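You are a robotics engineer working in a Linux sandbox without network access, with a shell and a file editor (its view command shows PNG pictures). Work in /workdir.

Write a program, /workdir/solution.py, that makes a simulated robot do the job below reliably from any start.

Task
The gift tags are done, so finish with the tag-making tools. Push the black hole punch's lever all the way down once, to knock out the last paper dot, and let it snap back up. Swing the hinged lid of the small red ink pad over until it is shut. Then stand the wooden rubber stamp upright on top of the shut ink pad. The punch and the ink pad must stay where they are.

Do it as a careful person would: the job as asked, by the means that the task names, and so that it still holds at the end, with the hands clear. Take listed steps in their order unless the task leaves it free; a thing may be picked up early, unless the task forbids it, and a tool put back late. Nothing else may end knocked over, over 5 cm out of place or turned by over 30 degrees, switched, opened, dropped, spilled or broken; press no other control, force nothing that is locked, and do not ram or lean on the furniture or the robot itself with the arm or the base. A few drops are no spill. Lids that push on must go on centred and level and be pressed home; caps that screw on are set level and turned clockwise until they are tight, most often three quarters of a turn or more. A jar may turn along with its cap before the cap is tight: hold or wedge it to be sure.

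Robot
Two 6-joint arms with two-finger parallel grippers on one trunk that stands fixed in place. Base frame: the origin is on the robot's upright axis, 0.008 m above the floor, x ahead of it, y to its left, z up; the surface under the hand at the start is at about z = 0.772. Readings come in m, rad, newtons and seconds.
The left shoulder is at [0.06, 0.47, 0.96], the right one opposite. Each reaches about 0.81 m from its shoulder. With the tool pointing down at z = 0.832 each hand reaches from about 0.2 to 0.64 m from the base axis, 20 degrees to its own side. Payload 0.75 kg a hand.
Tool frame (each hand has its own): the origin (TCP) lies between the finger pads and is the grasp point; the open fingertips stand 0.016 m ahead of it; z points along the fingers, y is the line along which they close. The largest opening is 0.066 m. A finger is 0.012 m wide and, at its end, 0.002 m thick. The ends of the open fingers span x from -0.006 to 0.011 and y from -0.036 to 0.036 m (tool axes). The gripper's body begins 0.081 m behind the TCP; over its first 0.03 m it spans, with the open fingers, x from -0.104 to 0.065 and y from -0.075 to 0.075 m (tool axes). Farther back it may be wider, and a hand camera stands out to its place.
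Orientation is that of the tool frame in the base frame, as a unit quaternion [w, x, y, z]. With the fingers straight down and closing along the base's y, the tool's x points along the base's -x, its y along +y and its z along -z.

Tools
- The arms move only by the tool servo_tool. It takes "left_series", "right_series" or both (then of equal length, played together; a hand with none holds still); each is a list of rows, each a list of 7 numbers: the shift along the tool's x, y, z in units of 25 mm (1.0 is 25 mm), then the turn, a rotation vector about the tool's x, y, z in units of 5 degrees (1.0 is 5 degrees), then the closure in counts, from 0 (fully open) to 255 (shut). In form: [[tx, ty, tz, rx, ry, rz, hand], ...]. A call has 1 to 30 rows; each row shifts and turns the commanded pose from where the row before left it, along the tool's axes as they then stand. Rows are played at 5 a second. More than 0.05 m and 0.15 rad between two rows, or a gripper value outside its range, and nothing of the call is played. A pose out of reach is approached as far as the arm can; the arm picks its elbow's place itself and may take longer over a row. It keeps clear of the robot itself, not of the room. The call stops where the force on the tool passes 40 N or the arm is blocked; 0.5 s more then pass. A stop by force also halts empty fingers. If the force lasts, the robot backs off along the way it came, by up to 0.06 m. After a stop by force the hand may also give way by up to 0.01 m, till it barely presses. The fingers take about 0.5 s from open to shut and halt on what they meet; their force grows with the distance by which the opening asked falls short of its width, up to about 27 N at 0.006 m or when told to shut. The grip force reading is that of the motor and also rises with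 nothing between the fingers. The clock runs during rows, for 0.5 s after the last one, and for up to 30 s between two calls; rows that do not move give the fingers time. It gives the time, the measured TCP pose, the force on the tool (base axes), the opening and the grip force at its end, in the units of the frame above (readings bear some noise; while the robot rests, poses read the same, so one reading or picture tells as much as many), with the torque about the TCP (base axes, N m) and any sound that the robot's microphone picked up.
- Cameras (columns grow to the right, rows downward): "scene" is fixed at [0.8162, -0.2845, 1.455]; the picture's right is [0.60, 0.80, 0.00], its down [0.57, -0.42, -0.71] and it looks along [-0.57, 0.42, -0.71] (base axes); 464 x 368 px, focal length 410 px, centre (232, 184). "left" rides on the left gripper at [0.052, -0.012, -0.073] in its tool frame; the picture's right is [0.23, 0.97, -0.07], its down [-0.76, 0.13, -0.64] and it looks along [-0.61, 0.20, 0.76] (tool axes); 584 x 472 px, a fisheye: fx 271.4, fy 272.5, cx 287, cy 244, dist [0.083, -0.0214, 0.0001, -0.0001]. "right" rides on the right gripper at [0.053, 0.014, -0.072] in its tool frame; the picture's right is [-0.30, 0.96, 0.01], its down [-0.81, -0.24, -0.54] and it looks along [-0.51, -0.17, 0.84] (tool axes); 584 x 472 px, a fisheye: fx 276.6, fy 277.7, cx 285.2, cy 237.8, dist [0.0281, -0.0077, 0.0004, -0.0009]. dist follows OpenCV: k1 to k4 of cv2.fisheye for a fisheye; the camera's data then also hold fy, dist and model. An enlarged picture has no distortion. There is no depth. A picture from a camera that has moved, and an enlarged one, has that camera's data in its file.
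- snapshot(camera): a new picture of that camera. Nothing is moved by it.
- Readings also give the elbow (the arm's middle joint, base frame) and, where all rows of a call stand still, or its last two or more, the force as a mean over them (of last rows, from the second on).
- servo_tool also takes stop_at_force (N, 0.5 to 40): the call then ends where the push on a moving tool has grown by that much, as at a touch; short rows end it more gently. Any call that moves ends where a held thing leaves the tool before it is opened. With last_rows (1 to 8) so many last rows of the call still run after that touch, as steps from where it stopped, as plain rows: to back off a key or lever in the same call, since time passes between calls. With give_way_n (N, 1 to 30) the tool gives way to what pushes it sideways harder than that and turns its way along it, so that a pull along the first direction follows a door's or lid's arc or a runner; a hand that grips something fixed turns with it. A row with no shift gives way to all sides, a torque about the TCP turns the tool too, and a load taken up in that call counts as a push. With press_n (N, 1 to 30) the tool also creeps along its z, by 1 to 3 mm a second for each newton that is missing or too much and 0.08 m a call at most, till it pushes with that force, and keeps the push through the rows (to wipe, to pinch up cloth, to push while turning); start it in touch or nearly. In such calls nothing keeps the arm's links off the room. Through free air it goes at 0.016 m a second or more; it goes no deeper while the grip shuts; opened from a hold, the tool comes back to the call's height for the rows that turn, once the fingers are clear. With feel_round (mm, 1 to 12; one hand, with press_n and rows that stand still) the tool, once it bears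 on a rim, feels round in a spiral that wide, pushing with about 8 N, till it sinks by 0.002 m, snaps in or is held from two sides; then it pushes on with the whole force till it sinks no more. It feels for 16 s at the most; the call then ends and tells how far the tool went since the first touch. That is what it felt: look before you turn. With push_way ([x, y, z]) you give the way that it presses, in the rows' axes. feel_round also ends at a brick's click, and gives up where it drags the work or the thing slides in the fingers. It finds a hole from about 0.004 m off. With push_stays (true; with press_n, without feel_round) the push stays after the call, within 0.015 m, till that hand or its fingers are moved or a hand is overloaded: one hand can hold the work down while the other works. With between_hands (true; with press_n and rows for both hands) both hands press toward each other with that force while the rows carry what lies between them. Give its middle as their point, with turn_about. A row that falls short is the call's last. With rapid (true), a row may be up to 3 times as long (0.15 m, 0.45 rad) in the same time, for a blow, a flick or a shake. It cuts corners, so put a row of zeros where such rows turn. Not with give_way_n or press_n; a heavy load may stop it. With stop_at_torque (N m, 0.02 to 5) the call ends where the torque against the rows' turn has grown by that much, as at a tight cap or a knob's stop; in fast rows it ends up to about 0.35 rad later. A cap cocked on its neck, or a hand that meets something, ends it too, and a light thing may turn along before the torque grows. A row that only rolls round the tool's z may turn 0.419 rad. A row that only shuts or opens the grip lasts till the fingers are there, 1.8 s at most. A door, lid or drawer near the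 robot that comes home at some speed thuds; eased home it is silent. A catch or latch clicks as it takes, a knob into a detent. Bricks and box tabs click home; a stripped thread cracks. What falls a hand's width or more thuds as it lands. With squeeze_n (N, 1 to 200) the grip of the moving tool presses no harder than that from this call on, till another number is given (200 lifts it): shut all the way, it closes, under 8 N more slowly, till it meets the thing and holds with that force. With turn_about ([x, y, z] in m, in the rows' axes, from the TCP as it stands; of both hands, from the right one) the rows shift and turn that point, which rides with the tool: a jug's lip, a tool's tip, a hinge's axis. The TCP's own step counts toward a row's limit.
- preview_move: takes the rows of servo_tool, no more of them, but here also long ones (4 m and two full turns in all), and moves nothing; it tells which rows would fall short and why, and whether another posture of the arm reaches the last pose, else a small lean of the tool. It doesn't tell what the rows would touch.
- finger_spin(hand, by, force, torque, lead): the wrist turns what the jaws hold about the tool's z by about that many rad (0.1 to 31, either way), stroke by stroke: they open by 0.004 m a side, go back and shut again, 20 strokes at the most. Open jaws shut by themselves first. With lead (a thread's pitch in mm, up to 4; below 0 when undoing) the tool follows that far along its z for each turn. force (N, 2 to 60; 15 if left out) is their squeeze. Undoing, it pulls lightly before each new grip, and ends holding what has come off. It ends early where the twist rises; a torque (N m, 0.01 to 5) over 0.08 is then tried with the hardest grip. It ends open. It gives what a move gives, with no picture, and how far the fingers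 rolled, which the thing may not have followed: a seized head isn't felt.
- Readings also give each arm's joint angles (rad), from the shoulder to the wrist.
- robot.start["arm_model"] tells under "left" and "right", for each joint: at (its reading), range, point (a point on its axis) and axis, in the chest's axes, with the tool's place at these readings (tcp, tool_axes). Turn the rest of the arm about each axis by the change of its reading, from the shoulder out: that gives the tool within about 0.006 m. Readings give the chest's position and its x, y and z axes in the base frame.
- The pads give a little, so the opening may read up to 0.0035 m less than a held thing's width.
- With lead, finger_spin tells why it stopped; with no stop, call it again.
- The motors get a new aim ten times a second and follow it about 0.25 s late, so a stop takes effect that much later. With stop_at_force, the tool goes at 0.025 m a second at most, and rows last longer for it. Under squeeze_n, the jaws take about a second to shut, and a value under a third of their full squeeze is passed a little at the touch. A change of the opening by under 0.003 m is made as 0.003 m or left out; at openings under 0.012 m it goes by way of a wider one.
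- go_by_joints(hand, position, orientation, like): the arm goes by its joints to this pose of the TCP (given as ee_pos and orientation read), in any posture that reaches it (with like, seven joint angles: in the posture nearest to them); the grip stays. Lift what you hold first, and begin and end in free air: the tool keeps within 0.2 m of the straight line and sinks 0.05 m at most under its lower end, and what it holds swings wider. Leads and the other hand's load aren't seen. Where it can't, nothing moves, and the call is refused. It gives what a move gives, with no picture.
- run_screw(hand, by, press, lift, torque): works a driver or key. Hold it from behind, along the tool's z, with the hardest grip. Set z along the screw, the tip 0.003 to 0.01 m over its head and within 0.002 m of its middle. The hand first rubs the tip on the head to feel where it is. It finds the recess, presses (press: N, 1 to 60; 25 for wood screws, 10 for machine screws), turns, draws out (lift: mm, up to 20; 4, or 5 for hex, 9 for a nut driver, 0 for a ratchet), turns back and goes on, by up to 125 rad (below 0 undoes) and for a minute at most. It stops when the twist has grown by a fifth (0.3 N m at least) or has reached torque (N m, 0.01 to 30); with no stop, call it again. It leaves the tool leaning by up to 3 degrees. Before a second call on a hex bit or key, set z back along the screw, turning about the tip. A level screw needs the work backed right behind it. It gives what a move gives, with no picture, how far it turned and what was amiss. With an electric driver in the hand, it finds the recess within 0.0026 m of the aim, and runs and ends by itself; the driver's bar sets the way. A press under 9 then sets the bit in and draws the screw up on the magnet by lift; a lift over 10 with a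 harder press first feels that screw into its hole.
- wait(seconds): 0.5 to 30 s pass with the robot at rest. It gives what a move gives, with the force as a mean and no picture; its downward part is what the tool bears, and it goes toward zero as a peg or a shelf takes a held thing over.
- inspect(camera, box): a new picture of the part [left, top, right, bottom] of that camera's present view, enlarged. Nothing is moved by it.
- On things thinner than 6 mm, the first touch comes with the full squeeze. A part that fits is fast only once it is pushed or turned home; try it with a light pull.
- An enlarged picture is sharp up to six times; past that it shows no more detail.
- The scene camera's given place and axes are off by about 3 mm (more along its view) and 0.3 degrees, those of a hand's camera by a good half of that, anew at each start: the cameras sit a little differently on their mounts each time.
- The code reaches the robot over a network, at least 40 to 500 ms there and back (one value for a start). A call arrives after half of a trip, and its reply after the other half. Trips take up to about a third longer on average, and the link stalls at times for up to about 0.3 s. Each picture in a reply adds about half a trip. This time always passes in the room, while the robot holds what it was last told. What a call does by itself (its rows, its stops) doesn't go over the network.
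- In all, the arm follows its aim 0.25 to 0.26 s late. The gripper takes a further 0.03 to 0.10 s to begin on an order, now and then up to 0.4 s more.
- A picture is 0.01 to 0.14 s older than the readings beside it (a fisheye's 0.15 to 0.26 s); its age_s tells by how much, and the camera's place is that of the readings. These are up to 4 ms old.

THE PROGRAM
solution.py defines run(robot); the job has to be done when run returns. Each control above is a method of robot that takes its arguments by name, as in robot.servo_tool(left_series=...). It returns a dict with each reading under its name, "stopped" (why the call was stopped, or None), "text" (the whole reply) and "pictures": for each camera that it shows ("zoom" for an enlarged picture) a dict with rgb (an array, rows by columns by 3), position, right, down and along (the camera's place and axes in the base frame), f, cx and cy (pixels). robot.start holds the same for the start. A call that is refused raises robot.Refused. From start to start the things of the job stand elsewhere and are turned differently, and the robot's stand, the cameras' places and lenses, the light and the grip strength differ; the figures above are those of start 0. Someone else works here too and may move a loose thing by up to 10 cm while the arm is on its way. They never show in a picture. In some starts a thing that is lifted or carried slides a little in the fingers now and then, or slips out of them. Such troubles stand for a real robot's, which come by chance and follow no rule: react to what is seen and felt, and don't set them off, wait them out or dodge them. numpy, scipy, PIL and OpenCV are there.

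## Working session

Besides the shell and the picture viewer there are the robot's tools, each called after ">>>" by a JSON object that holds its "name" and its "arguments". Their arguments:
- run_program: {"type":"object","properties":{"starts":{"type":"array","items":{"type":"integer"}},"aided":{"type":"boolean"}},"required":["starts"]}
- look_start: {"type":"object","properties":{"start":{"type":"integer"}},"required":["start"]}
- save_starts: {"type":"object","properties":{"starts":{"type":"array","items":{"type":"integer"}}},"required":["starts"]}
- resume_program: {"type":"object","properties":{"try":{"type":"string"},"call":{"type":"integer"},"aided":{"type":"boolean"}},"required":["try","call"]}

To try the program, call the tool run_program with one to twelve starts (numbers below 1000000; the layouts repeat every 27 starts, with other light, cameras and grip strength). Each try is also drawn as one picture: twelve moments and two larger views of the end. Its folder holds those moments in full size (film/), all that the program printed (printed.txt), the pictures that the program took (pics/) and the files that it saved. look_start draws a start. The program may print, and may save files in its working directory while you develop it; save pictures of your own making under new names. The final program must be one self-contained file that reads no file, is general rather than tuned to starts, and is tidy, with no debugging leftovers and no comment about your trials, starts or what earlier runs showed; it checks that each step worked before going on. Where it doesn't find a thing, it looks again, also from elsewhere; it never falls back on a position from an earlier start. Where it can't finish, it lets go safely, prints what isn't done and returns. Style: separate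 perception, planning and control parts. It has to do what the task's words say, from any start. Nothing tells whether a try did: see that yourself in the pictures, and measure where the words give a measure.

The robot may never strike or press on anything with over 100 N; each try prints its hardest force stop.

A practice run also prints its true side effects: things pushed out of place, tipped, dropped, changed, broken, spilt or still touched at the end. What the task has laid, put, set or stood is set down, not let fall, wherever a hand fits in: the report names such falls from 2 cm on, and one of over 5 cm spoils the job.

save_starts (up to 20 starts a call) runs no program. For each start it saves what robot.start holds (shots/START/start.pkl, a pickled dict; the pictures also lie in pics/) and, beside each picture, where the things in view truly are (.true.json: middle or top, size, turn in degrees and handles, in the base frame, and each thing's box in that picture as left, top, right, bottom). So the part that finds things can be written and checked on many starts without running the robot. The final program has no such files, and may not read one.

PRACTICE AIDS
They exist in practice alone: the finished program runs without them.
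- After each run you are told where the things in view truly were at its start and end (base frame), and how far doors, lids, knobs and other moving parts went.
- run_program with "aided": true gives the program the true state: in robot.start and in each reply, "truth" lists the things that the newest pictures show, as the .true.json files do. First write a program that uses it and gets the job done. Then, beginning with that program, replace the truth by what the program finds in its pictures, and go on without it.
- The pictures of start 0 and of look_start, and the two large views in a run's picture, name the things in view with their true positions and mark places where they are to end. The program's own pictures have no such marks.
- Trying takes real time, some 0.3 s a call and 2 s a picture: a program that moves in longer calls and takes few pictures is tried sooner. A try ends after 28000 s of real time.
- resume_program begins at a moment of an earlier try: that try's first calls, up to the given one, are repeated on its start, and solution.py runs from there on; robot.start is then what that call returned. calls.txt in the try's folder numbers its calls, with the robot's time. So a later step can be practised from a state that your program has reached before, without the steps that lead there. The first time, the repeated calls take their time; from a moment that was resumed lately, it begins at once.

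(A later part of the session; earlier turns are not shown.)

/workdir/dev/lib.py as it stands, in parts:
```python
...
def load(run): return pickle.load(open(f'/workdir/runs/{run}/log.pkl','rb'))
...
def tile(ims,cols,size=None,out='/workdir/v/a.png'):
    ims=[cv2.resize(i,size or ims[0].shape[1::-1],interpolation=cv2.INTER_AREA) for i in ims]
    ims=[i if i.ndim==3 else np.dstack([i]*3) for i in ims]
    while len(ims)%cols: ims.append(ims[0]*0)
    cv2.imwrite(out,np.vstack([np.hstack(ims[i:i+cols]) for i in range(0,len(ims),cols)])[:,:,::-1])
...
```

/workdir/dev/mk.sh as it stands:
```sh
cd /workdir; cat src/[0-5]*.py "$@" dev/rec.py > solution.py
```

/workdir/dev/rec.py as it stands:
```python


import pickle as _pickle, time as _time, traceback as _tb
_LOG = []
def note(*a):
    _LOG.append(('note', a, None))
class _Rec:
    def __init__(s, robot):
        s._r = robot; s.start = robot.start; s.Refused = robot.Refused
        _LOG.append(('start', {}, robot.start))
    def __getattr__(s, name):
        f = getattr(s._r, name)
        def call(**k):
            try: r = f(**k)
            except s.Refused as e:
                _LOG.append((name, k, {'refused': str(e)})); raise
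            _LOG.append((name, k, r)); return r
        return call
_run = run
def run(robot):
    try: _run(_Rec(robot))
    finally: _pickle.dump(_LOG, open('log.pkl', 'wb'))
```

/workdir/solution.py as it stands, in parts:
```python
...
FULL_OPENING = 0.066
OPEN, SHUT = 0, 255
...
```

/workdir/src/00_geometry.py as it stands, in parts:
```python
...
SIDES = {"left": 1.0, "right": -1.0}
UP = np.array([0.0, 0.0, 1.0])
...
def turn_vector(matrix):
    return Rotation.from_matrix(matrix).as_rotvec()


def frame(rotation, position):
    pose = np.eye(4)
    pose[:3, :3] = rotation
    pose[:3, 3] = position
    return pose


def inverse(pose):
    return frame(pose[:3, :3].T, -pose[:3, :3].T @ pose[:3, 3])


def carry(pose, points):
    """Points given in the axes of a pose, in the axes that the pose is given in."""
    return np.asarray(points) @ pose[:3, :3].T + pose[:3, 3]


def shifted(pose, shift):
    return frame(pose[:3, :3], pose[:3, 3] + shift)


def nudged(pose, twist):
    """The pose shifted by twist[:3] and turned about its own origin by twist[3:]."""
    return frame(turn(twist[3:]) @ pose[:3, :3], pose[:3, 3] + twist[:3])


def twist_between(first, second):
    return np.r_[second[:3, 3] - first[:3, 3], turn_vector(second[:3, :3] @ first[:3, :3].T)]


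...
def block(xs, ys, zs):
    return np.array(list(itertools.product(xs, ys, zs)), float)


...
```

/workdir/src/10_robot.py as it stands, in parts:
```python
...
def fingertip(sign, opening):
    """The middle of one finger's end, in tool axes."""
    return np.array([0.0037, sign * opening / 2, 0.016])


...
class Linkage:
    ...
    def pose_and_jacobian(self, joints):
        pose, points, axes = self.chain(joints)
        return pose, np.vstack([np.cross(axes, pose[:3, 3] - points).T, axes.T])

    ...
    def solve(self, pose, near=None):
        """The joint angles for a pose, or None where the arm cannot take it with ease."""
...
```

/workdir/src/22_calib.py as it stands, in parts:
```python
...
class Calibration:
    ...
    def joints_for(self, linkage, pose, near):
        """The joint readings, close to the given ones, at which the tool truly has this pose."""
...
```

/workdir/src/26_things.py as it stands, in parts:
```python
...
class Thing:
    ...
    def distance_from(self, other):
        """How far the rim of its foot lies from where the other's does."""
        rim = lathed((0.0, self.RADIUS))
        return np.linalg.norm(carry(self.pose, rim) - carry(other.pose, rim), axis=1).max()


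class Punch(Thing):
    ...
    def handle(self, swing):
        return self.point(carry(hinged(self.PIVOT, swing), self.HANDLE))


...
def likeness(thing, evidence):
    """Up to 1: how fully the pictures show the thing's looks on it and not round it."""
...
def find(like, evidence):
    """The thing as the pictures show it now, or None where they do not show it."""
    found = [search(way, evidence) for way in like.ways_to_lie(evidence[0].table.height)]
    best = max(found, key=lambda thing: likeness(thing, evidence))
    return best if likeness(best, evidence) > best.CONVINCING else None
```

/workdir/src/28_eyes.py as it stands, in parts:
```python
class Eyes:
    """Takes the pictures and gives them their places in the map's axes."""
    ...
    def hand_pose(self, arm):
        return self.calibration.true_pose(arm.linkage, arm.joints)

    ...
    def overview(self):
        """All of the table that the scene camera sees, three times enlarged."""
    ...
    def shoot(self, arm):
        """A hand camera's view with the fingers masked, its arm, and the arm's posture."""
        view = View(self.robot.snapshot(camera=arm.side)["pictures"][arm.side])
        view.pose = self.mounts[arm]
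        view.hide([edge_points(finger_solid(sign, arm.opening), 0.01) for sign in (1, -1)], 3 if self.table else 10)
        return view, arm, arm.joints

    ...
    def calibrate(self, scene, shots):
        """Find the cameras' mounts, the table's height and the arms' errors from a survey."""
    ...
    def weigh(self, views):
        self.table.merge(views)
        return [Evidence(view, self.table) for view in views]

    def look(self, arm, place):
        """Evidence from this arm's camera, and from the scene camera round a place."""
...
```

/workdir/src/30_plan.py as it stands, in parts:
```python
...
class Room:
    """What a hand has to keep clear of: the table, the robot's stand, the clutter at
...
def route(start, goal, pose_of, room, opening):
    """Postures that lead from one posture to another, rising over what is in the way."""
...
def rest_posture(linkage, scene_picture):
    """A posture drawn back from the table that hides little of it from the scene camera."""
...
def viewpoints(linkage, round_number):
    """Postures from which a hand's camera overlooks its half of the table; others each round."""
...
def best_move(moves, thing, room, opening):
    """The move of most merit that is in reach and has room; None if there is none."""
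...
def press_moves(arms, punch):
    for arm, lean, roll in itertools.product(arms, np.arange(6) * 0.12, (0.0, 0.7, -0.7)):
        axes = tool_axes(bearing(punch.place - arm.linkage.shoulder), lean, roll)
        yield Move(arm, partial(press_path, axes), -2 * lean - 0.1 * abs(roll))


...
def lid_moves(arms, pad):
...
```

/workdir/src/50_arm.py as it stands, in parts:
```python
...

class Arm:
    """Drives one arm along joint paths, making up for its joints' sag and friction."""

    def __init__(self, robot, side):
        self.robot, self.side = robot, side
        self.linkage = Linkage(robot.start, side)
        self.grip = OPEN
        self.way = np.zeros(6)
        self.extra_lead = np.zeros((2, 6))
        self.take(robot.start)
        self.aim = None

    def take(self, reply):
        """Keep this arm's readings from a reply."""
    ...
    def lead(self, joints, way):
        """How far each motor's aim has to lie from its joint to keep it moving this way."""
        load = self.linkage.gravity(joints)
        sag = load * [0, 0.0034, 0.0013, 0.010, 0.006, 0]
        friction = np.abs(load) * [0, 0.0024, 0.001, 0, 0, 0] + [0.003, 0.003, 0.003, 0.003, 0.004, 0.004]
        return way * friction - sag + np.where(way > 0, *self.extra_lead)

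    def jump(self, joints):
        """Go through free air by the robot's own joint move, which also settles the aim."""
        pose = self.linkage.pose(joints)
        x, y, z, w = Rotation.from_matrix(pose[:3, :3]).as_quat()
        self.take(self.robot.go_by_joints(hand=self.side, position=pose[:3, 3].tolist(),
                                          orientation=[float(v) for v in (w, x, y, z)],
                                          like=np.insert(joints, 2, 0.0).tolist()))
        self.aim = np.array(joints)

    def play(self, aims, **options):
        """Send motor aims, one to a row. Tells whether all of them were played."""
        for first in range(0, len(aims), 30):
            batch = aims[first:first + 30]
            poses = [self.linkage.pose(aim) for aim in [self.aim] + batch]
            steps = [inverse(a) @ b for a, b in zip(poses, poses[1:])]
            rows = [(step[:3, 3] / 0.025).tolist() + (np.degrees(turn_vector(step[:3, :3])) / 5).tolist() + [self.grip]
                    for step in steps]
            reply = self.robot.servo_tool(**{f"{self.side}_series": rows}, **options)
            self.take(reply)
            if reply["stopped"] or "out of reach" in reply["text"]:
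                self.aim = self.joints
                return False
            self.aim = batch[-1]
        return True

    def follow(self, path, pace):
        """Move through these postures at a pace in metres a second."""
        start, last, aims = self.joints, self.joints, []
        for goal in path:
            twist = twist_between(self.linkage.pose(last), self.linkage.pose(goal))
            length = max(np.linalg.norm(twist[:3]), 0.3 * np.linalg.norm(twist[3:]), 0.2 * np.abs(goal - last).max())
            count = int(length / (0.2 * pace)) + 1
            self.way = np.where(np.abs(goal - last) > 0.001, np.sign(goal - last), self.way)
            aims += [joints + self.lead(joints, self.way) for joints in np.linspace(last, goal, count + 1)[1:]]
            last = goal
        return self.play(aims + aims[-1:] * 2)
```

```bash
cd /workdir && python - <<'E'
s=open('src/50_arm.py').read()
s=s.replace('''        self.aim = None
''','''        self.aim, self.aim_known = self.joints, False
''')
a=s.index('    def jump(')
s=s[:a]+'''    def jump(self, joints):
        """Go through free air by the robot's own joint move, which also settles the aim."""
        aim = joints + self.lead(joints, np.zeros(6))
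        pose = self.linkage.pose(aim)
        x, y, z, w = Rotation.from_matrix(pose[:3, :3]).as_quat().tolist()
        self.take(self.robot.go_by_joints(hand=self.side, position=pose[:3, 3].tolist(), orientation=[w, x, y, z],
                                          like=np.insert(aim, 2, 0.0).tolist()))
        self.aim, self.aim_known = aim, not self.reply["stopped"]

    def play(self, aims, **options):
        """Send motor aims, one to a row."""
        for first in range(0, len(aims), 30):
            batch = aims[first:first + 30]
            poses = [self.linkage.pose(aim) for aim in [self.aim] + batch]
            steps = [inverse(a) @ b for a, b in zip(poses, poses[1:])]
            rows = [(step[:3, 3] / 0.025).tolist() + (np.degrees(turn_vector(step[:3, :3])) / 5).tolist() + [self.grip]
                    for step in steps]
            self.take(self.robot.servo_tool(**{f"{self.side}_series": rows}, **options))
            if self.reply["stopped"] or "out of reach" in self.reply["text"]:
                self.aim, self.aim_known = self.joints, False
                raise Stopped(f"the {self.side} arm was stopped: {self.reply['stopped'] or 'out of reach'}")
            self.aim = batch[-1]

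    def follow(self, path, pace):
        """Move through these postures at a pace in metres a second, and ease to a halt."""
        last, aims = self.joints, [self.aim]
        for goal in path:
            twist = twist_between(self.linkage.pose(last), self.linkage.pose(goal))
            length = max(np.linalg.norm(twist[:3]), 0.3 * np.linalg.norm(twist[3:]), 0.2 * np.abs(goal - last).max())
            count = int(length / (0.2 * pace)) + 1
            self.way = np.where(np.abs(goal - last) > 0.001, np.sign(goal - last), self.way)
            first = 0 if len(aims) == 1 else 1
            aims += [joints + self.lead(joints, self.way) for joints in np.linspace(last, goal, count + 1)[first:]]
            last = goal
        ending = [aims[-1] + share * (aims[-2] - aims[-1]) for share in (0.4, 0.1, 0.0, 0.0)]
        self.play(aims[1:-1] + ending)

    def settle(self, goal, tolerance):
        """Creep up to a posture in free air, learning what lead the joints lack."""
        for _ in range(4):
            if np.linalg.norm(self.linkage.pose(goal)[:3, 3] - self.read_pose[:3, 3]) < tolerance:
                return
            lacking = np.clip(goal - self.joints, -0.01, 0.01)
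            self.extra_lead = np.clip(self.extra_lead + 0.6 * lacking * [self.way > 0, self.way <= 0], -0.02, 0.02)
            self.follow([goal], CREEPING)

    def set_grip(self, closure):
        if closure != self.grip:
            self.grip = closure
            self.play([self.aim] * 3)


'''
s=s.replace('''class Arm:''','''CREEPING, CAREFUL, BRISK = 0.02, 0.05, 0.12


class Stopped(Trouble):
    """The robot has ended a move early."""


class Arm:''')
open('src/50_arm.py','w').write(s)
E
cat > src/55_job.py <<'E'
class Job:
    """The three steps, each planned from fresh pictures and checked when it is done."""

    def __init__(self, robot):
        self.arms = [Arm(robot, side) for side in SIDES]
        self.rests = {arm: rest_posture(arm.linkage, robot.start["pictures"]["scene"]) for arm in self.arms}
        self.eyes = Eyes(robot, self.arms)
        self.things = {}

    # ---- Moving about ----

    def room(self, without=None):
        """The room round the things as last seen; while one is missing, it may be anywhere."""
        if len(self.things) < 3:
            return Room(TABLE_GUESS, [block((0.24, 0.7), (-0.5, 0.5), (0.7, TABLE_GUESS + 0.11))])
        solids = [solid for kind, thing in self.things.items() if kind is not without for solid in thing.solids()]
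        return Room(self.eyes.table.height, solids)

    def travel(self, arm, joints):
        if np.abs(joints - arm.joints).max() < 0.02:
            return
        if not arm.aim_known:
            arm.jump(arm.joints)
        pose_of = partial(self.eyes.calibration.true_pose, arm.linkage)
        arm.follow(route(arm.joints, joints, pose_of, self.room(), arm.opening), BRISK)

    def travel_to(self, arm, pose):
        for other in self.arms:
            if other is not arm:
                self.travel(other, self.rests[other])
        self.travel(arm, self.eyes.calibration.joints_for(arm.linkage, pose, arm.linkage.solve(pose)))

    def glide(self, arm, poses, pace, within=None):
        """Take the hand through these true poses in straight lines; with `within`, precisely to the last."""
        last, path = self.eyes.hand_pose(arm), [arm.joints]
        for pose in poses:
            twist = twist_between(last, pose)
            count = int(max(np.linalg.norm(twist[:3]) / 0.02, np.linalg.norm(twist[3:]) / 0.1)) + 1
            for share in np.linspace(0, 1, count + 1)[1:]:
                path.append(self.eyes.calibration.joints_for(arm.linkage, nudged(last, share * twist), path[-1]))
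            last = pose
        arm.follow(path[1:], pace)
        if within:
            arm.settle(path[-1], within)

    # ---- Looking ----

    def tour(self, round_number):
        """The scene camera's overview, and each hand camera's shots from a few viewpoints."""
        shots = []
        for arm in self.arms:
            for joints in viewpoints(arm.linkage, round_number):
                self.travel(arm, joints)
                shots.append(self.eyes.shoot(arm))
            self.travel(arm, self.rests[arm])
        return self.eyes.overview(), shots

    def survey(self):
        for arm in self.arms:
            arm.jump(self.rests[arm])
        scene, shots = self.tour(0)
        self.eyes.calibrate(scene, shots)
        evidence = self.eyes.weigh([scene] + [view for view, _, _ in shots])
        for kind in (Punch, Pad, Stamp):
            self.things[kind] = find(kind(frame(np.eye(3), [0.45, 0, self.eyes.table.height])), evidence)


E
cat > dev/x_phys.py <<'E'
def tr(r,n): 
    for t in r.get('truth',[]):
        if t['name']==n: return t
    return {}
def snd(r): return [l for l in r['text'].split('\n') if not l.startswith(('left','right','chest','t:','truth'))]
def run(robot):
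    np.set_printoptions(precision=1,suppress=True,linewidth=200)
    job=Job(robot); job.survey(); T=job.things; out=open('dbg.txt','w')
    m=best_move(press_moves(job.arms,T[Punch]),T[Punch],job.room(Punch),0.0); arm=m.arm
    job.travel_to(arm,m.path(T[Punch])[0]); ev=job.eyes.look(arm,T[Punch].place); p=find(T[Punch],ev); print('punch',p.distance_from(T[Punch]),likeness(p,ev),file=out)
    arm.set_grip(SHUT); P=m.path(p); job.glide(arm,[P[1]],CAREFUL,0.0015)
    top=p.handle(0); A=shifted(P[1],-0.008*UP); d=(P[2]-A)[:3,3]
    for k in range(0,16):
        s=k*0.004; G=shifted(A,d*min(1,s/-d[2])*[1,1,0]-s*UP)
        try: job.glide(arm,[G],CREEPING)
        except Stopped as e: print(e,snd(arm.reply),file=out); break
        r=robot.inspect(camera='scene',box=[0,0,464,368])
        J=arm.linkage.pose_and_jacobian(arm.joints)[1]
        print(k*4,(carry(job.eyes.hand_pose(arm),fingertip(1,0))-top)*1e3,'F',arm.force,'lag',(arm.aim-arm.joints-arm.lead(arm.joints,arm.way))*1e3,'tau',J.T@np.r_[arm.force,arm.reply[arm.side+'_torque']],tr(r,'hole punch lever').get('now'),tr(r,'hole punch').get('centre'),snd(arm.reply),file=out)
        if np.linalg.norm(arm.force)>32: break
    job.glide(arm,[P[1],P[0]],CAREFUL); print(snd(arm.reply),file=out); arm.set_grip(OPEN)
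    m=best_move(lid_moves(job.arms,T[Pad]),T[Pad],job.room(Pad),FULL_OPENING); arm=m.arm
    job.travel_to(arm,m.path(T[Pad])[0]); ev=job.eyes.look(arm,T[Pad].place); p=find(T[Pad],ev); print('pad',p.distance_from(T[Pad]),likeness(p,ev),m.path.args,file=out)
    P=m.path(p); job.glide(arm,P[1:3],CAREFUL,0.001); h=job.eyes.hand_pose(arm); print('fix',bool(job.eyes.fix(*job.eyes.shoot(arm))),(job.eyes.hand_pose(arm)-h)[:3,3]*1e3,file=out)
    job.glide(arm,P[3:4],CREEPING,0.001)
    for k in range(4,len(P)):
        job.glide(arm,[P[k]],CREEPING); r=robot.snapshot(camera=arm.side); t=tr(r,'red ink pad')
        print(k,(job.eyes.hand_pose(arm)-P[k])[:3,3]*1e3,arm.force,tr(r,'ink pad lid').get('now'),t.get('centre'),t.get('yaw'),t.get('tilt'),snd(arm.reply),file=out)
    out.close()
E
bash dev/mk.sh dev/x_phys.py
```

```text
(no output)
```

>>> {"name": "run_program", "arguments": {"starts": [0,9], "aided": true}}

```text
start 0: the program ran to its end; ended at 151 s after 84 calls; force stops 0; side effects: ink pad was pushed out of place; picture: runs/007_start0/film.png
truly, at the start (base frame, m): hole punch lever middle [0.469, 0.212, 0.826], turned to -0.0 degrees (shut 0.0, open 16.0); ink pad lid middle [0.375, 0.037, 0.783], turned to -0.0 degrees (shut 0.0, open 180.0); rubber stamp middle [0.566, -0.07, 0.811], turned 119.0 degrees; red ink pad middle [0.423, 0.008, 0.78], turned 58.0 degrees; hole punch middle [0.478, 0.217, 0.79], turned -63.0 degrees; fox card middle [0.625, -0.076, 0.773], turned -68.0 degrees; paper hat cutout middle [0.614, 0.007, 0.773], turned 100.0 degrees; frosted paper sprig middle [0.654, -0.069, 0.772], turned 47.0 degrees; paper deer cutout middle [0.678, -0.087, 0.773], turned 25.0 degrees; plywood sledge shape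 middle [0.659, 0.022, 0.775], turned 71.0 degrees; paper baubles cutout middle [0.675, -0.012, 0.774], turned -129.0 degrees; paper poinsettia middle [0.661, 0.025, 0.772], turned 64.0 degrees; foam tape roll middle [0.645, 0.089, 0.777], turned -88.0 degrees; paper snowball cutout middle [0.693, 0.0, 0.773], turned 13.0 degrees
truly, at the end (base frame, m): hole punch lever middle [0.469, 0.212, 0.826], turned to -0.0 degrees (shut 0.0, open 16.0); ink pad lid middle [0.443, -0.007, 0.783], turned to -0.0 degrees (shut 0.0, open 180.0); rubber stamp middle [0.566, -0.07, 0.811], turned 119.0 degrees; red ink pad middle [0.491, -0.037, 0.78], turned 58.0 degrees; paper hat cutout middle [0.614, 0.007, 0.773], turned 100.0 degrees; fox card middle [0.625, -0.076, 0.773], turned -68.0 degrees; plywood sledge shape middle [0.659, 0.022, 0.775], turned 71.0 degrees; hole punch middle [0.478, 0.216, 0.79], turned -62.0 degrees; paper poinsettia middle [0.661, 0.025, 0.772], turned 64.0 degrees; foam tape roll middle [0.645, 0.089, 0.777], turned -88.0 degrees; frosted paper sprig middle [0.654, -0.069, 0.772], turned 47.0 degrees; paper baubles cutout middle [0.675, -0.012, 0.774], turned -129.0 degrees; paper poinsettia middle [0.678, 0.041, 0.773], turned -13.0 degrees; paper deer cutout middle [0.678, -0.087, 0.773], turned 25.0 degrees; paper snowball cutout middle [0.693, 0.0, 0.773], turned 13.0 degrees; paper poinsettia middle [0.693, 0.021, 0.773], turned 0.0 degrees
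truly, parts that move: hole punch lever turns from 0 (shut) to 16 (open) degrees: -0 at the start, -0 to 16 on the way, -0 at the end; ink pad lid turns from 0 (shut) to 180 (open) degrees: -0 at the start, -0 to -0 on the way, -0 at the end

start 9: the program ran to its end; ended at 134 s after 85 calls; force stops 0; side effects: none; picture: runs/007_start9/film.png
truly, at the start (base frame, m): hole punch lever middle [0.424, 0.156, 0.843], turned to -0.0 degrees (shut 0.0, open 16.0); ink pad lid middle [0.46, 0.021, 0.796], turned to -0.0 degrees (shut 0.0, open 180.0); rubber stamp middle [0.344, -0.276, 0.825], turned 22.0 degrees; red ink pad middle [0.47, -0.035, 0.794], turned 10.0 degrees; fox card middle [0.549, -0.203, 0.786], turned -75.0 degrees; hole punch middle [0.43, 0.148, 0.805], turned -145.0 degrees; paper hat cutout middle [0.566, -0.081, 0.787], turned 47.0 degrees; frosted paper sprig middle [0.605, -0.156, 0.786], turned 45.0 degrees; paper deer cutout middle [0.627, -0.174, 0.787], turned 23.0 degrees; paper baubles cutout middle [0.628, -0.1, 0.787], turned -131.0 degrees; plywood sledge shape middle [0.613, -0.064, 0.788], turned 69.0 degrees; paper poinsettia middle [0.616, -0.061, 0.786], turned 62.0 degrees; foam tape roll middle [0.602, 0.003, 0.79], turned -91.0 degrees; paper poinsettia middle [0.633, -0.046, 0.786], turned -15.0 degrees; small paper poinsettia middle [0.656, -0.088, 0.787], turned 87.0 degrees; paper poinsettia middle [0.647, -0.068, 0.786], turned -2.0 degrees
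truly, at the end (base frame, m): hole punch lever middle [0.424, 0.156, 0.843], turned to -0.0 degrees (shut 0.0, open 16.0); ink pad lid middle [0.478, 0.008, 0.796], turned to -0.0 degrees (shut 0.0, open 180.0); rubber stamp middle [0.344, -0.276, 0.825], turned 22.0 degrees; red ink pad middle [0.481, -0.048, 0.794], turned 3.0 degrees; paper hat cutout middle [0.566, -0.081, 0.787], turned 47.0 degrees; foam tape roll middle [0.602, 0.003, 0.79], turned -91.0 degrees; plywood sledge shape middle [0.613, -0.064, 0.788], turned 69.0 degrees; paper poinsettia middle [0.616, -0.061, 0.786], turned 62.0 degrees; paper baubles cutout middle [0.628, -0.1, 0.787], turned -131.0 degrees; paper poinsettia middle [0.633, -0.046, 0.786], turned -15.0 degrees; fox card middle [0.549, -0.203, 0.786], turned -75.0 degrees; frosted paper sprig middle [0.605, -0.156, 0.786], turned 45.0 degrees; hole punch middle [0.43, 0.148, 0.805], turned -145.0 degrees; paper poinsettia middle [0.647, -0.068, 0.786], turned -2.0 degrees; paper snowball cutout middle [0.647, -0.088, 0.786], turned 11.0 degrees; small paper poinsettia middle [0.656, -0.088, 0.787], turned 87.0 degrees
truly, parts that move: hole punch lever turns from 0 (shut) to 16 (open) degrees: -0 at the start, -0 to 16 on the way, -0 at the end; ink pad lid turns from 0 (shut) to 180 (open) degrees: -0 at the start, -0 to -0 on the way, -0 at the end
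```

```bash
cd /workdir && cut -c1-230 runs/007_start0/dbg.txt | head -26; echo; cut -c1-230 runs/007_start9/dbg.txt | head -26; python - <<'E'
exec(open('/workdir/dev/lib.py').read())
ims=[]
for st in (0,9):
    L=load(f'007_start{st}'); S=[list(r['pictures'].values())[0]['rgb'] for n,k,r in L if n=='snapshot']
    ims+=S[8:11]
tile(ims,3,(520,420))
E
```

```text
punch 0.006637223666763042 0.6620695125414542
0 [ 0.1 -0.5  1.1] F [-2.4 -0.2  6.4] lag [ 0.2  2.4 -0.2 -2.3  0.6  1.4] tau [ 0.7 -3.  -1.3  0.3  0.1  0. ] -0.0 [0.478, 0.217, 0.79] []
4 [-0.4 -1.1 -0.8] F [ 3.8 -0.8 11. ] lag [ 0.9  6.3  1.1 -0.6 -0.7  1.3] tau [-0.7 -5.1 -3.7 -0.2 -0.3  0. ] 1.5 [0.478, 0.217, 0.79] []
8 [-1.5 -1.9 -3. ] F [ 1.2  1.7 13.3] lag [-1.3  9.8  1.6  5.5 -2.3 -2. ] tau [-1.  -5.7 -3.  -0.3  0.5 -0. ] 3.5 [0.478, 0.217, 0.79] []
12 [-2.3 -2.2 -5.3] F [ 2.7  0.  15.2] lag [ 1.7 14.   0.6  2.  -2.2  0.7] tau [-0.7 -6.8 -4.2 -0.4  0.1 -0.1] 5.6 [0.478, 0.217, 0.79] []
16 [-3.1 -2.8 -7.7] F [-2.8  3.6 15.2] lag [ 2.  18.  -0.4  3.8 -1.7  0.1] tau [-0.6 -6.2 -2.1 -0.4  1.3 -0.1] 7.6 [0.478, 0.217, 0.79] []
20 [-3.7 -3.2 -9.7] F [-2.5  3.7 18. ] lag [ 1.4 22.6 -0.8  4.8 -3.8 -1.1] tau [-0.7 -7.3 -2.7 -0.5  1.4 -0.1] 9.3 [0.478, 0.216, 0.79] []
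24 [ -4.   -3.6 -11.9] F [-1.   2.2 21.8] lag [ 2.3 25.5  0.8 -0.8 -8.9 10.9] tau [-0.5 -9.2 -4.3 -0.4  1.  -0.1] 11.1 [0.478, 0.216, 0.79] []
28 [ -4.7  -3.8 -13.9] F [-1.7  2.4 23.3] lag [ -0.1  31.1  -1.6   2.6 -11.    0.4] tau [-0.4 -9.8 -4.4 -0.2  1.2 -0.1] 12.8 [0.478, 0.216, 0.79] []
32 [ -5.1  -4.2 -16.1] F [-8.1  7.  25.5] lag [ -0.6  35.1  -1.8   0.5 -14.   -0.9] tau [-0.4 -9.8 -2.2 -0.3  2.9 -0.1] 14.6 [0.478, 0.216, 0.79] []
36 [ -5.1  -4.7 -18.1] F [-8.1  7.1 31.3] lag [ -2.2  40.4  -3.6   2.3 -13.9  -3.5] tau [ -0.5 -12.3  -3.5  -0.2   3.   -0. ] 16.0 [0.478, 0.216, 0.79] ['heard: thud']
[]
pad 0.00035827983379490923 0.7034091013823862 (array([0. , 0.1, 0. ]), -1.5707963267948966, np.float64(0.0), np.float64(0.9075712110370514), -1)
fix True [ 0.1 -0.2  0.3]
4 [ 0.1  1.  -0.3] [-7.9 10.3  5.5] -0.0 [0.423, 0.008, 0.78] 58.0 0 []
5 [ 0.1  1.3 -1.7] [  2.6  -8.9 -11.6] 0.0 [0.423, 0.007, 0.782] 58.0 5 []
6 [-0.2  1.  -1.2] [ -1.8   0.2 -10.1] 0.0 [0.427, 0.005, 0.785] 59.0 11 []
7 [-0.6  0.3 -1.1] [-1.8 -0.3 -9.5] 0.0 [0.432, 0.001, 0.787] 59.0 16 []
8 [ 0.3  0.4 -1.1] [-1.7 -1.1 -8.8] 0.0 [0.437, -0.003, 0.789] 58.0 20 []
9 [ 0.4 -0.4 -0.7] [-5.3  6.3  5.2] 0.0 [0.444, -0.007, 0.79] 58.0 24 []
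10 [ 0.3  0.3 -0.1] [-7.4 11.5  4.2] 0.0 [0.451, -0.012, 0.791] 58.0 26 []
11 [ 0.5  0.  -0.3] [-7.8 13.   5. ] 0.0 [0.462, -0.018, 0.791] 58.0 26 []
12 [ 0.1 -0.5 -0.6] [-7.8 12.2  4.6] 0.0 [0.471, -0.025, 0.79] 58.0 25 []
13 [-0.4  0.3 -0. ] [-8.8 11.8  5.5] 0.0 [0.48, -0.031, 0.789] 58.0 22 []
14 [0.2 0.1 0. ] [-7.5 11.1  6. ] -0.0 [0.491, -0.037, 0.78] 58.0 0 []
15 [ 0.1  0.5 -0.8] [-8.8 10.1  7.3] -0.0 [0.491, -0.037, 0.78] 58.0 0 []

punch 0.007610012778462429 0.7054621528339061
0 [ 0.5 -0.6  3.4] F [ 4.7 -2.9 11.9] lag [-1.4  3.9  5.8  2.6 -7.5 -3.7] tau [-0.5 -5.4 -4.4 -0.2 -0.4  0.1] 1.2 [0.43, 0.148, 0.805] []
4 [-0.3  1.  -1.1] F [ 1.8 -2.3 12.3] lag [ 2.   4.1  3.8 -3.9 -5.   3.6] tau [ 0.2 -5.5 -3.8 -0.  -0.1  0. ] 4.9 [0.43, 0.148, 0.805] []
8 [-1.4  2.1 -4.1] F [ 7.7 -6.7 15.2] lag [ 0.9  6.9  2.4 -2.8 -4.5  1.5] tau [-0.  -7.3 -6.7  0.  -1.3  0.1] 7.8 [0.43, 0.148, 0.805] []
12 [-1.7  2.9 -6.1] F [ 6.6 -7.6 17. ] lag [ 1.  10.6  3.7 -2.9 -4.9  1.2] tau [ 0.7 -8.2 -7.1  0.2 -1.3 -0. ] 9.6 [0.43, 0.148, 0.805] []
16 [-2.2  3.5 -7.7] F [-1.   2.1 14.5] lag [-2.2 14.6  6.   3.9 -7.4 -5.3] tau [-0.5 -6.7 -3.4 -0.1  0.2  0. ] 10.9 [0.43, 0.148, 0.805] []
20 [-2.   3.8 -8.6] F [ 0.3 -1.8 20.1] lag [-0.9 21.3  5.8  1.7 -8.5 -3.4] tau [ 0.5 -8.7 -5.1  0.1  0.4  0. ] 11.7 [0.43, 0.148, 0.805] []
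24 [-2.   3.7 -8.8] F [-11.3   9.4  20.7] lag [ -0.6  29.2   6.4   0.6 -14.4  -2.6] tau [-0.1 -8.2 -0.7  0.1  2.8  0.1] 11.8 [0.43, 0.148, 0.805] []
28 [ -2.3   3.8 -10.1] F [-4.4  2.1 26.2] lag [  0.3  33.8   8.7  -2.3 -22.3  -2.3] tau [  0.5 -10.7  -4.5   0.2   1.8   0. ] 12.9 [0.43, 0.148, 0.805] []
32 [ -2.7   4.5 -12.6] F [-9.2  5.2 27.6] lag [  0.4  40.2   3.2  -1.3 -21.3   0.7] tau [  0.7 -10.8  -3.    0.4   2.9   0.2] 15.2 [0.43, 0.148, 0.805] []
36 [ -2.6   5.  -13.6] F [-3.4  1.5 35.2] lag [  1.3  49.   -0.8  -1.4 -21.6   4. ] tau [  0.3 -14.8  -7.1   0.2   1.7   0.1] 16.0 [0.43, 0.148, 0.805] []
[]
pad 0.0009515568731824412 0.6842180319768643 (array([-0. ,  0.1,  0. ]), 0.0, np.float64(0.0), np.float64(0.9075712110370514), 1)
fix True [-0.2  0.  -0.3]
4 [-3.3  0.5 -0.5] [-10.5 -15.2   7.3] -0.0 [0.47, -0.035, 0.794] 10.0 0 []
5 [-1.1 -1.3 -1. ] [-0.7  0.4 -9.6] 0.0 [0.471, -0.035, 0.796] 9.0 5 []
6 [-0.5 -1.  -1.6] [ 1.4  2.1 -9.7] 0.0 [0.473, -0.037, 0.799] 7.0 12 []
7 [-0.7  1.   1.3] [10.4 23.2 -8.7] 0.0 [0.475, -0.039, 0.802] 4.0 20 []
8 [-0.3  0.8  0.5] [11.7 22.6 -8.5] 0.0 [0.478, -0.044, 0.804] 4.0 25 []
9 [-0.1  0.6  0.4] [10.4 21.8 -6.1] -0.0 [0.481, -0.048, 0.794] 3.0 0 []
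10 [-0.2  0.5  1.5] [10.1 21.9 -7. ] -0.0 [0.481, -0.048, 0.794] 3.0 0 []
11 [0.2 0.4 0.8] [10.3 20.7 -6. ] -0.0 [0.481, -0.048, 0.794] 3.0 0 []
12 [0.6 0.8 0.4] [10.7 20.  -7.6] -0.0 [0.481, -0.048, 0.794] 3.0 0 []
13 [-0.2  0.2  0.4] [10.5 18.9 -7.5] -0.0 [0.481, -0.048, 0.794] 3.0 0 []
14 [0.3 1.2 2. ] [ 9.4 18.2 -7.6] -0.0 [0.481, -0.048, 0.794] 3.0 0 []
15 [0.7 0.4 0.3] [1.8 4.8 4.7] -0.0 [0.481, -0.048, 0.794] 3.0 0 []
```

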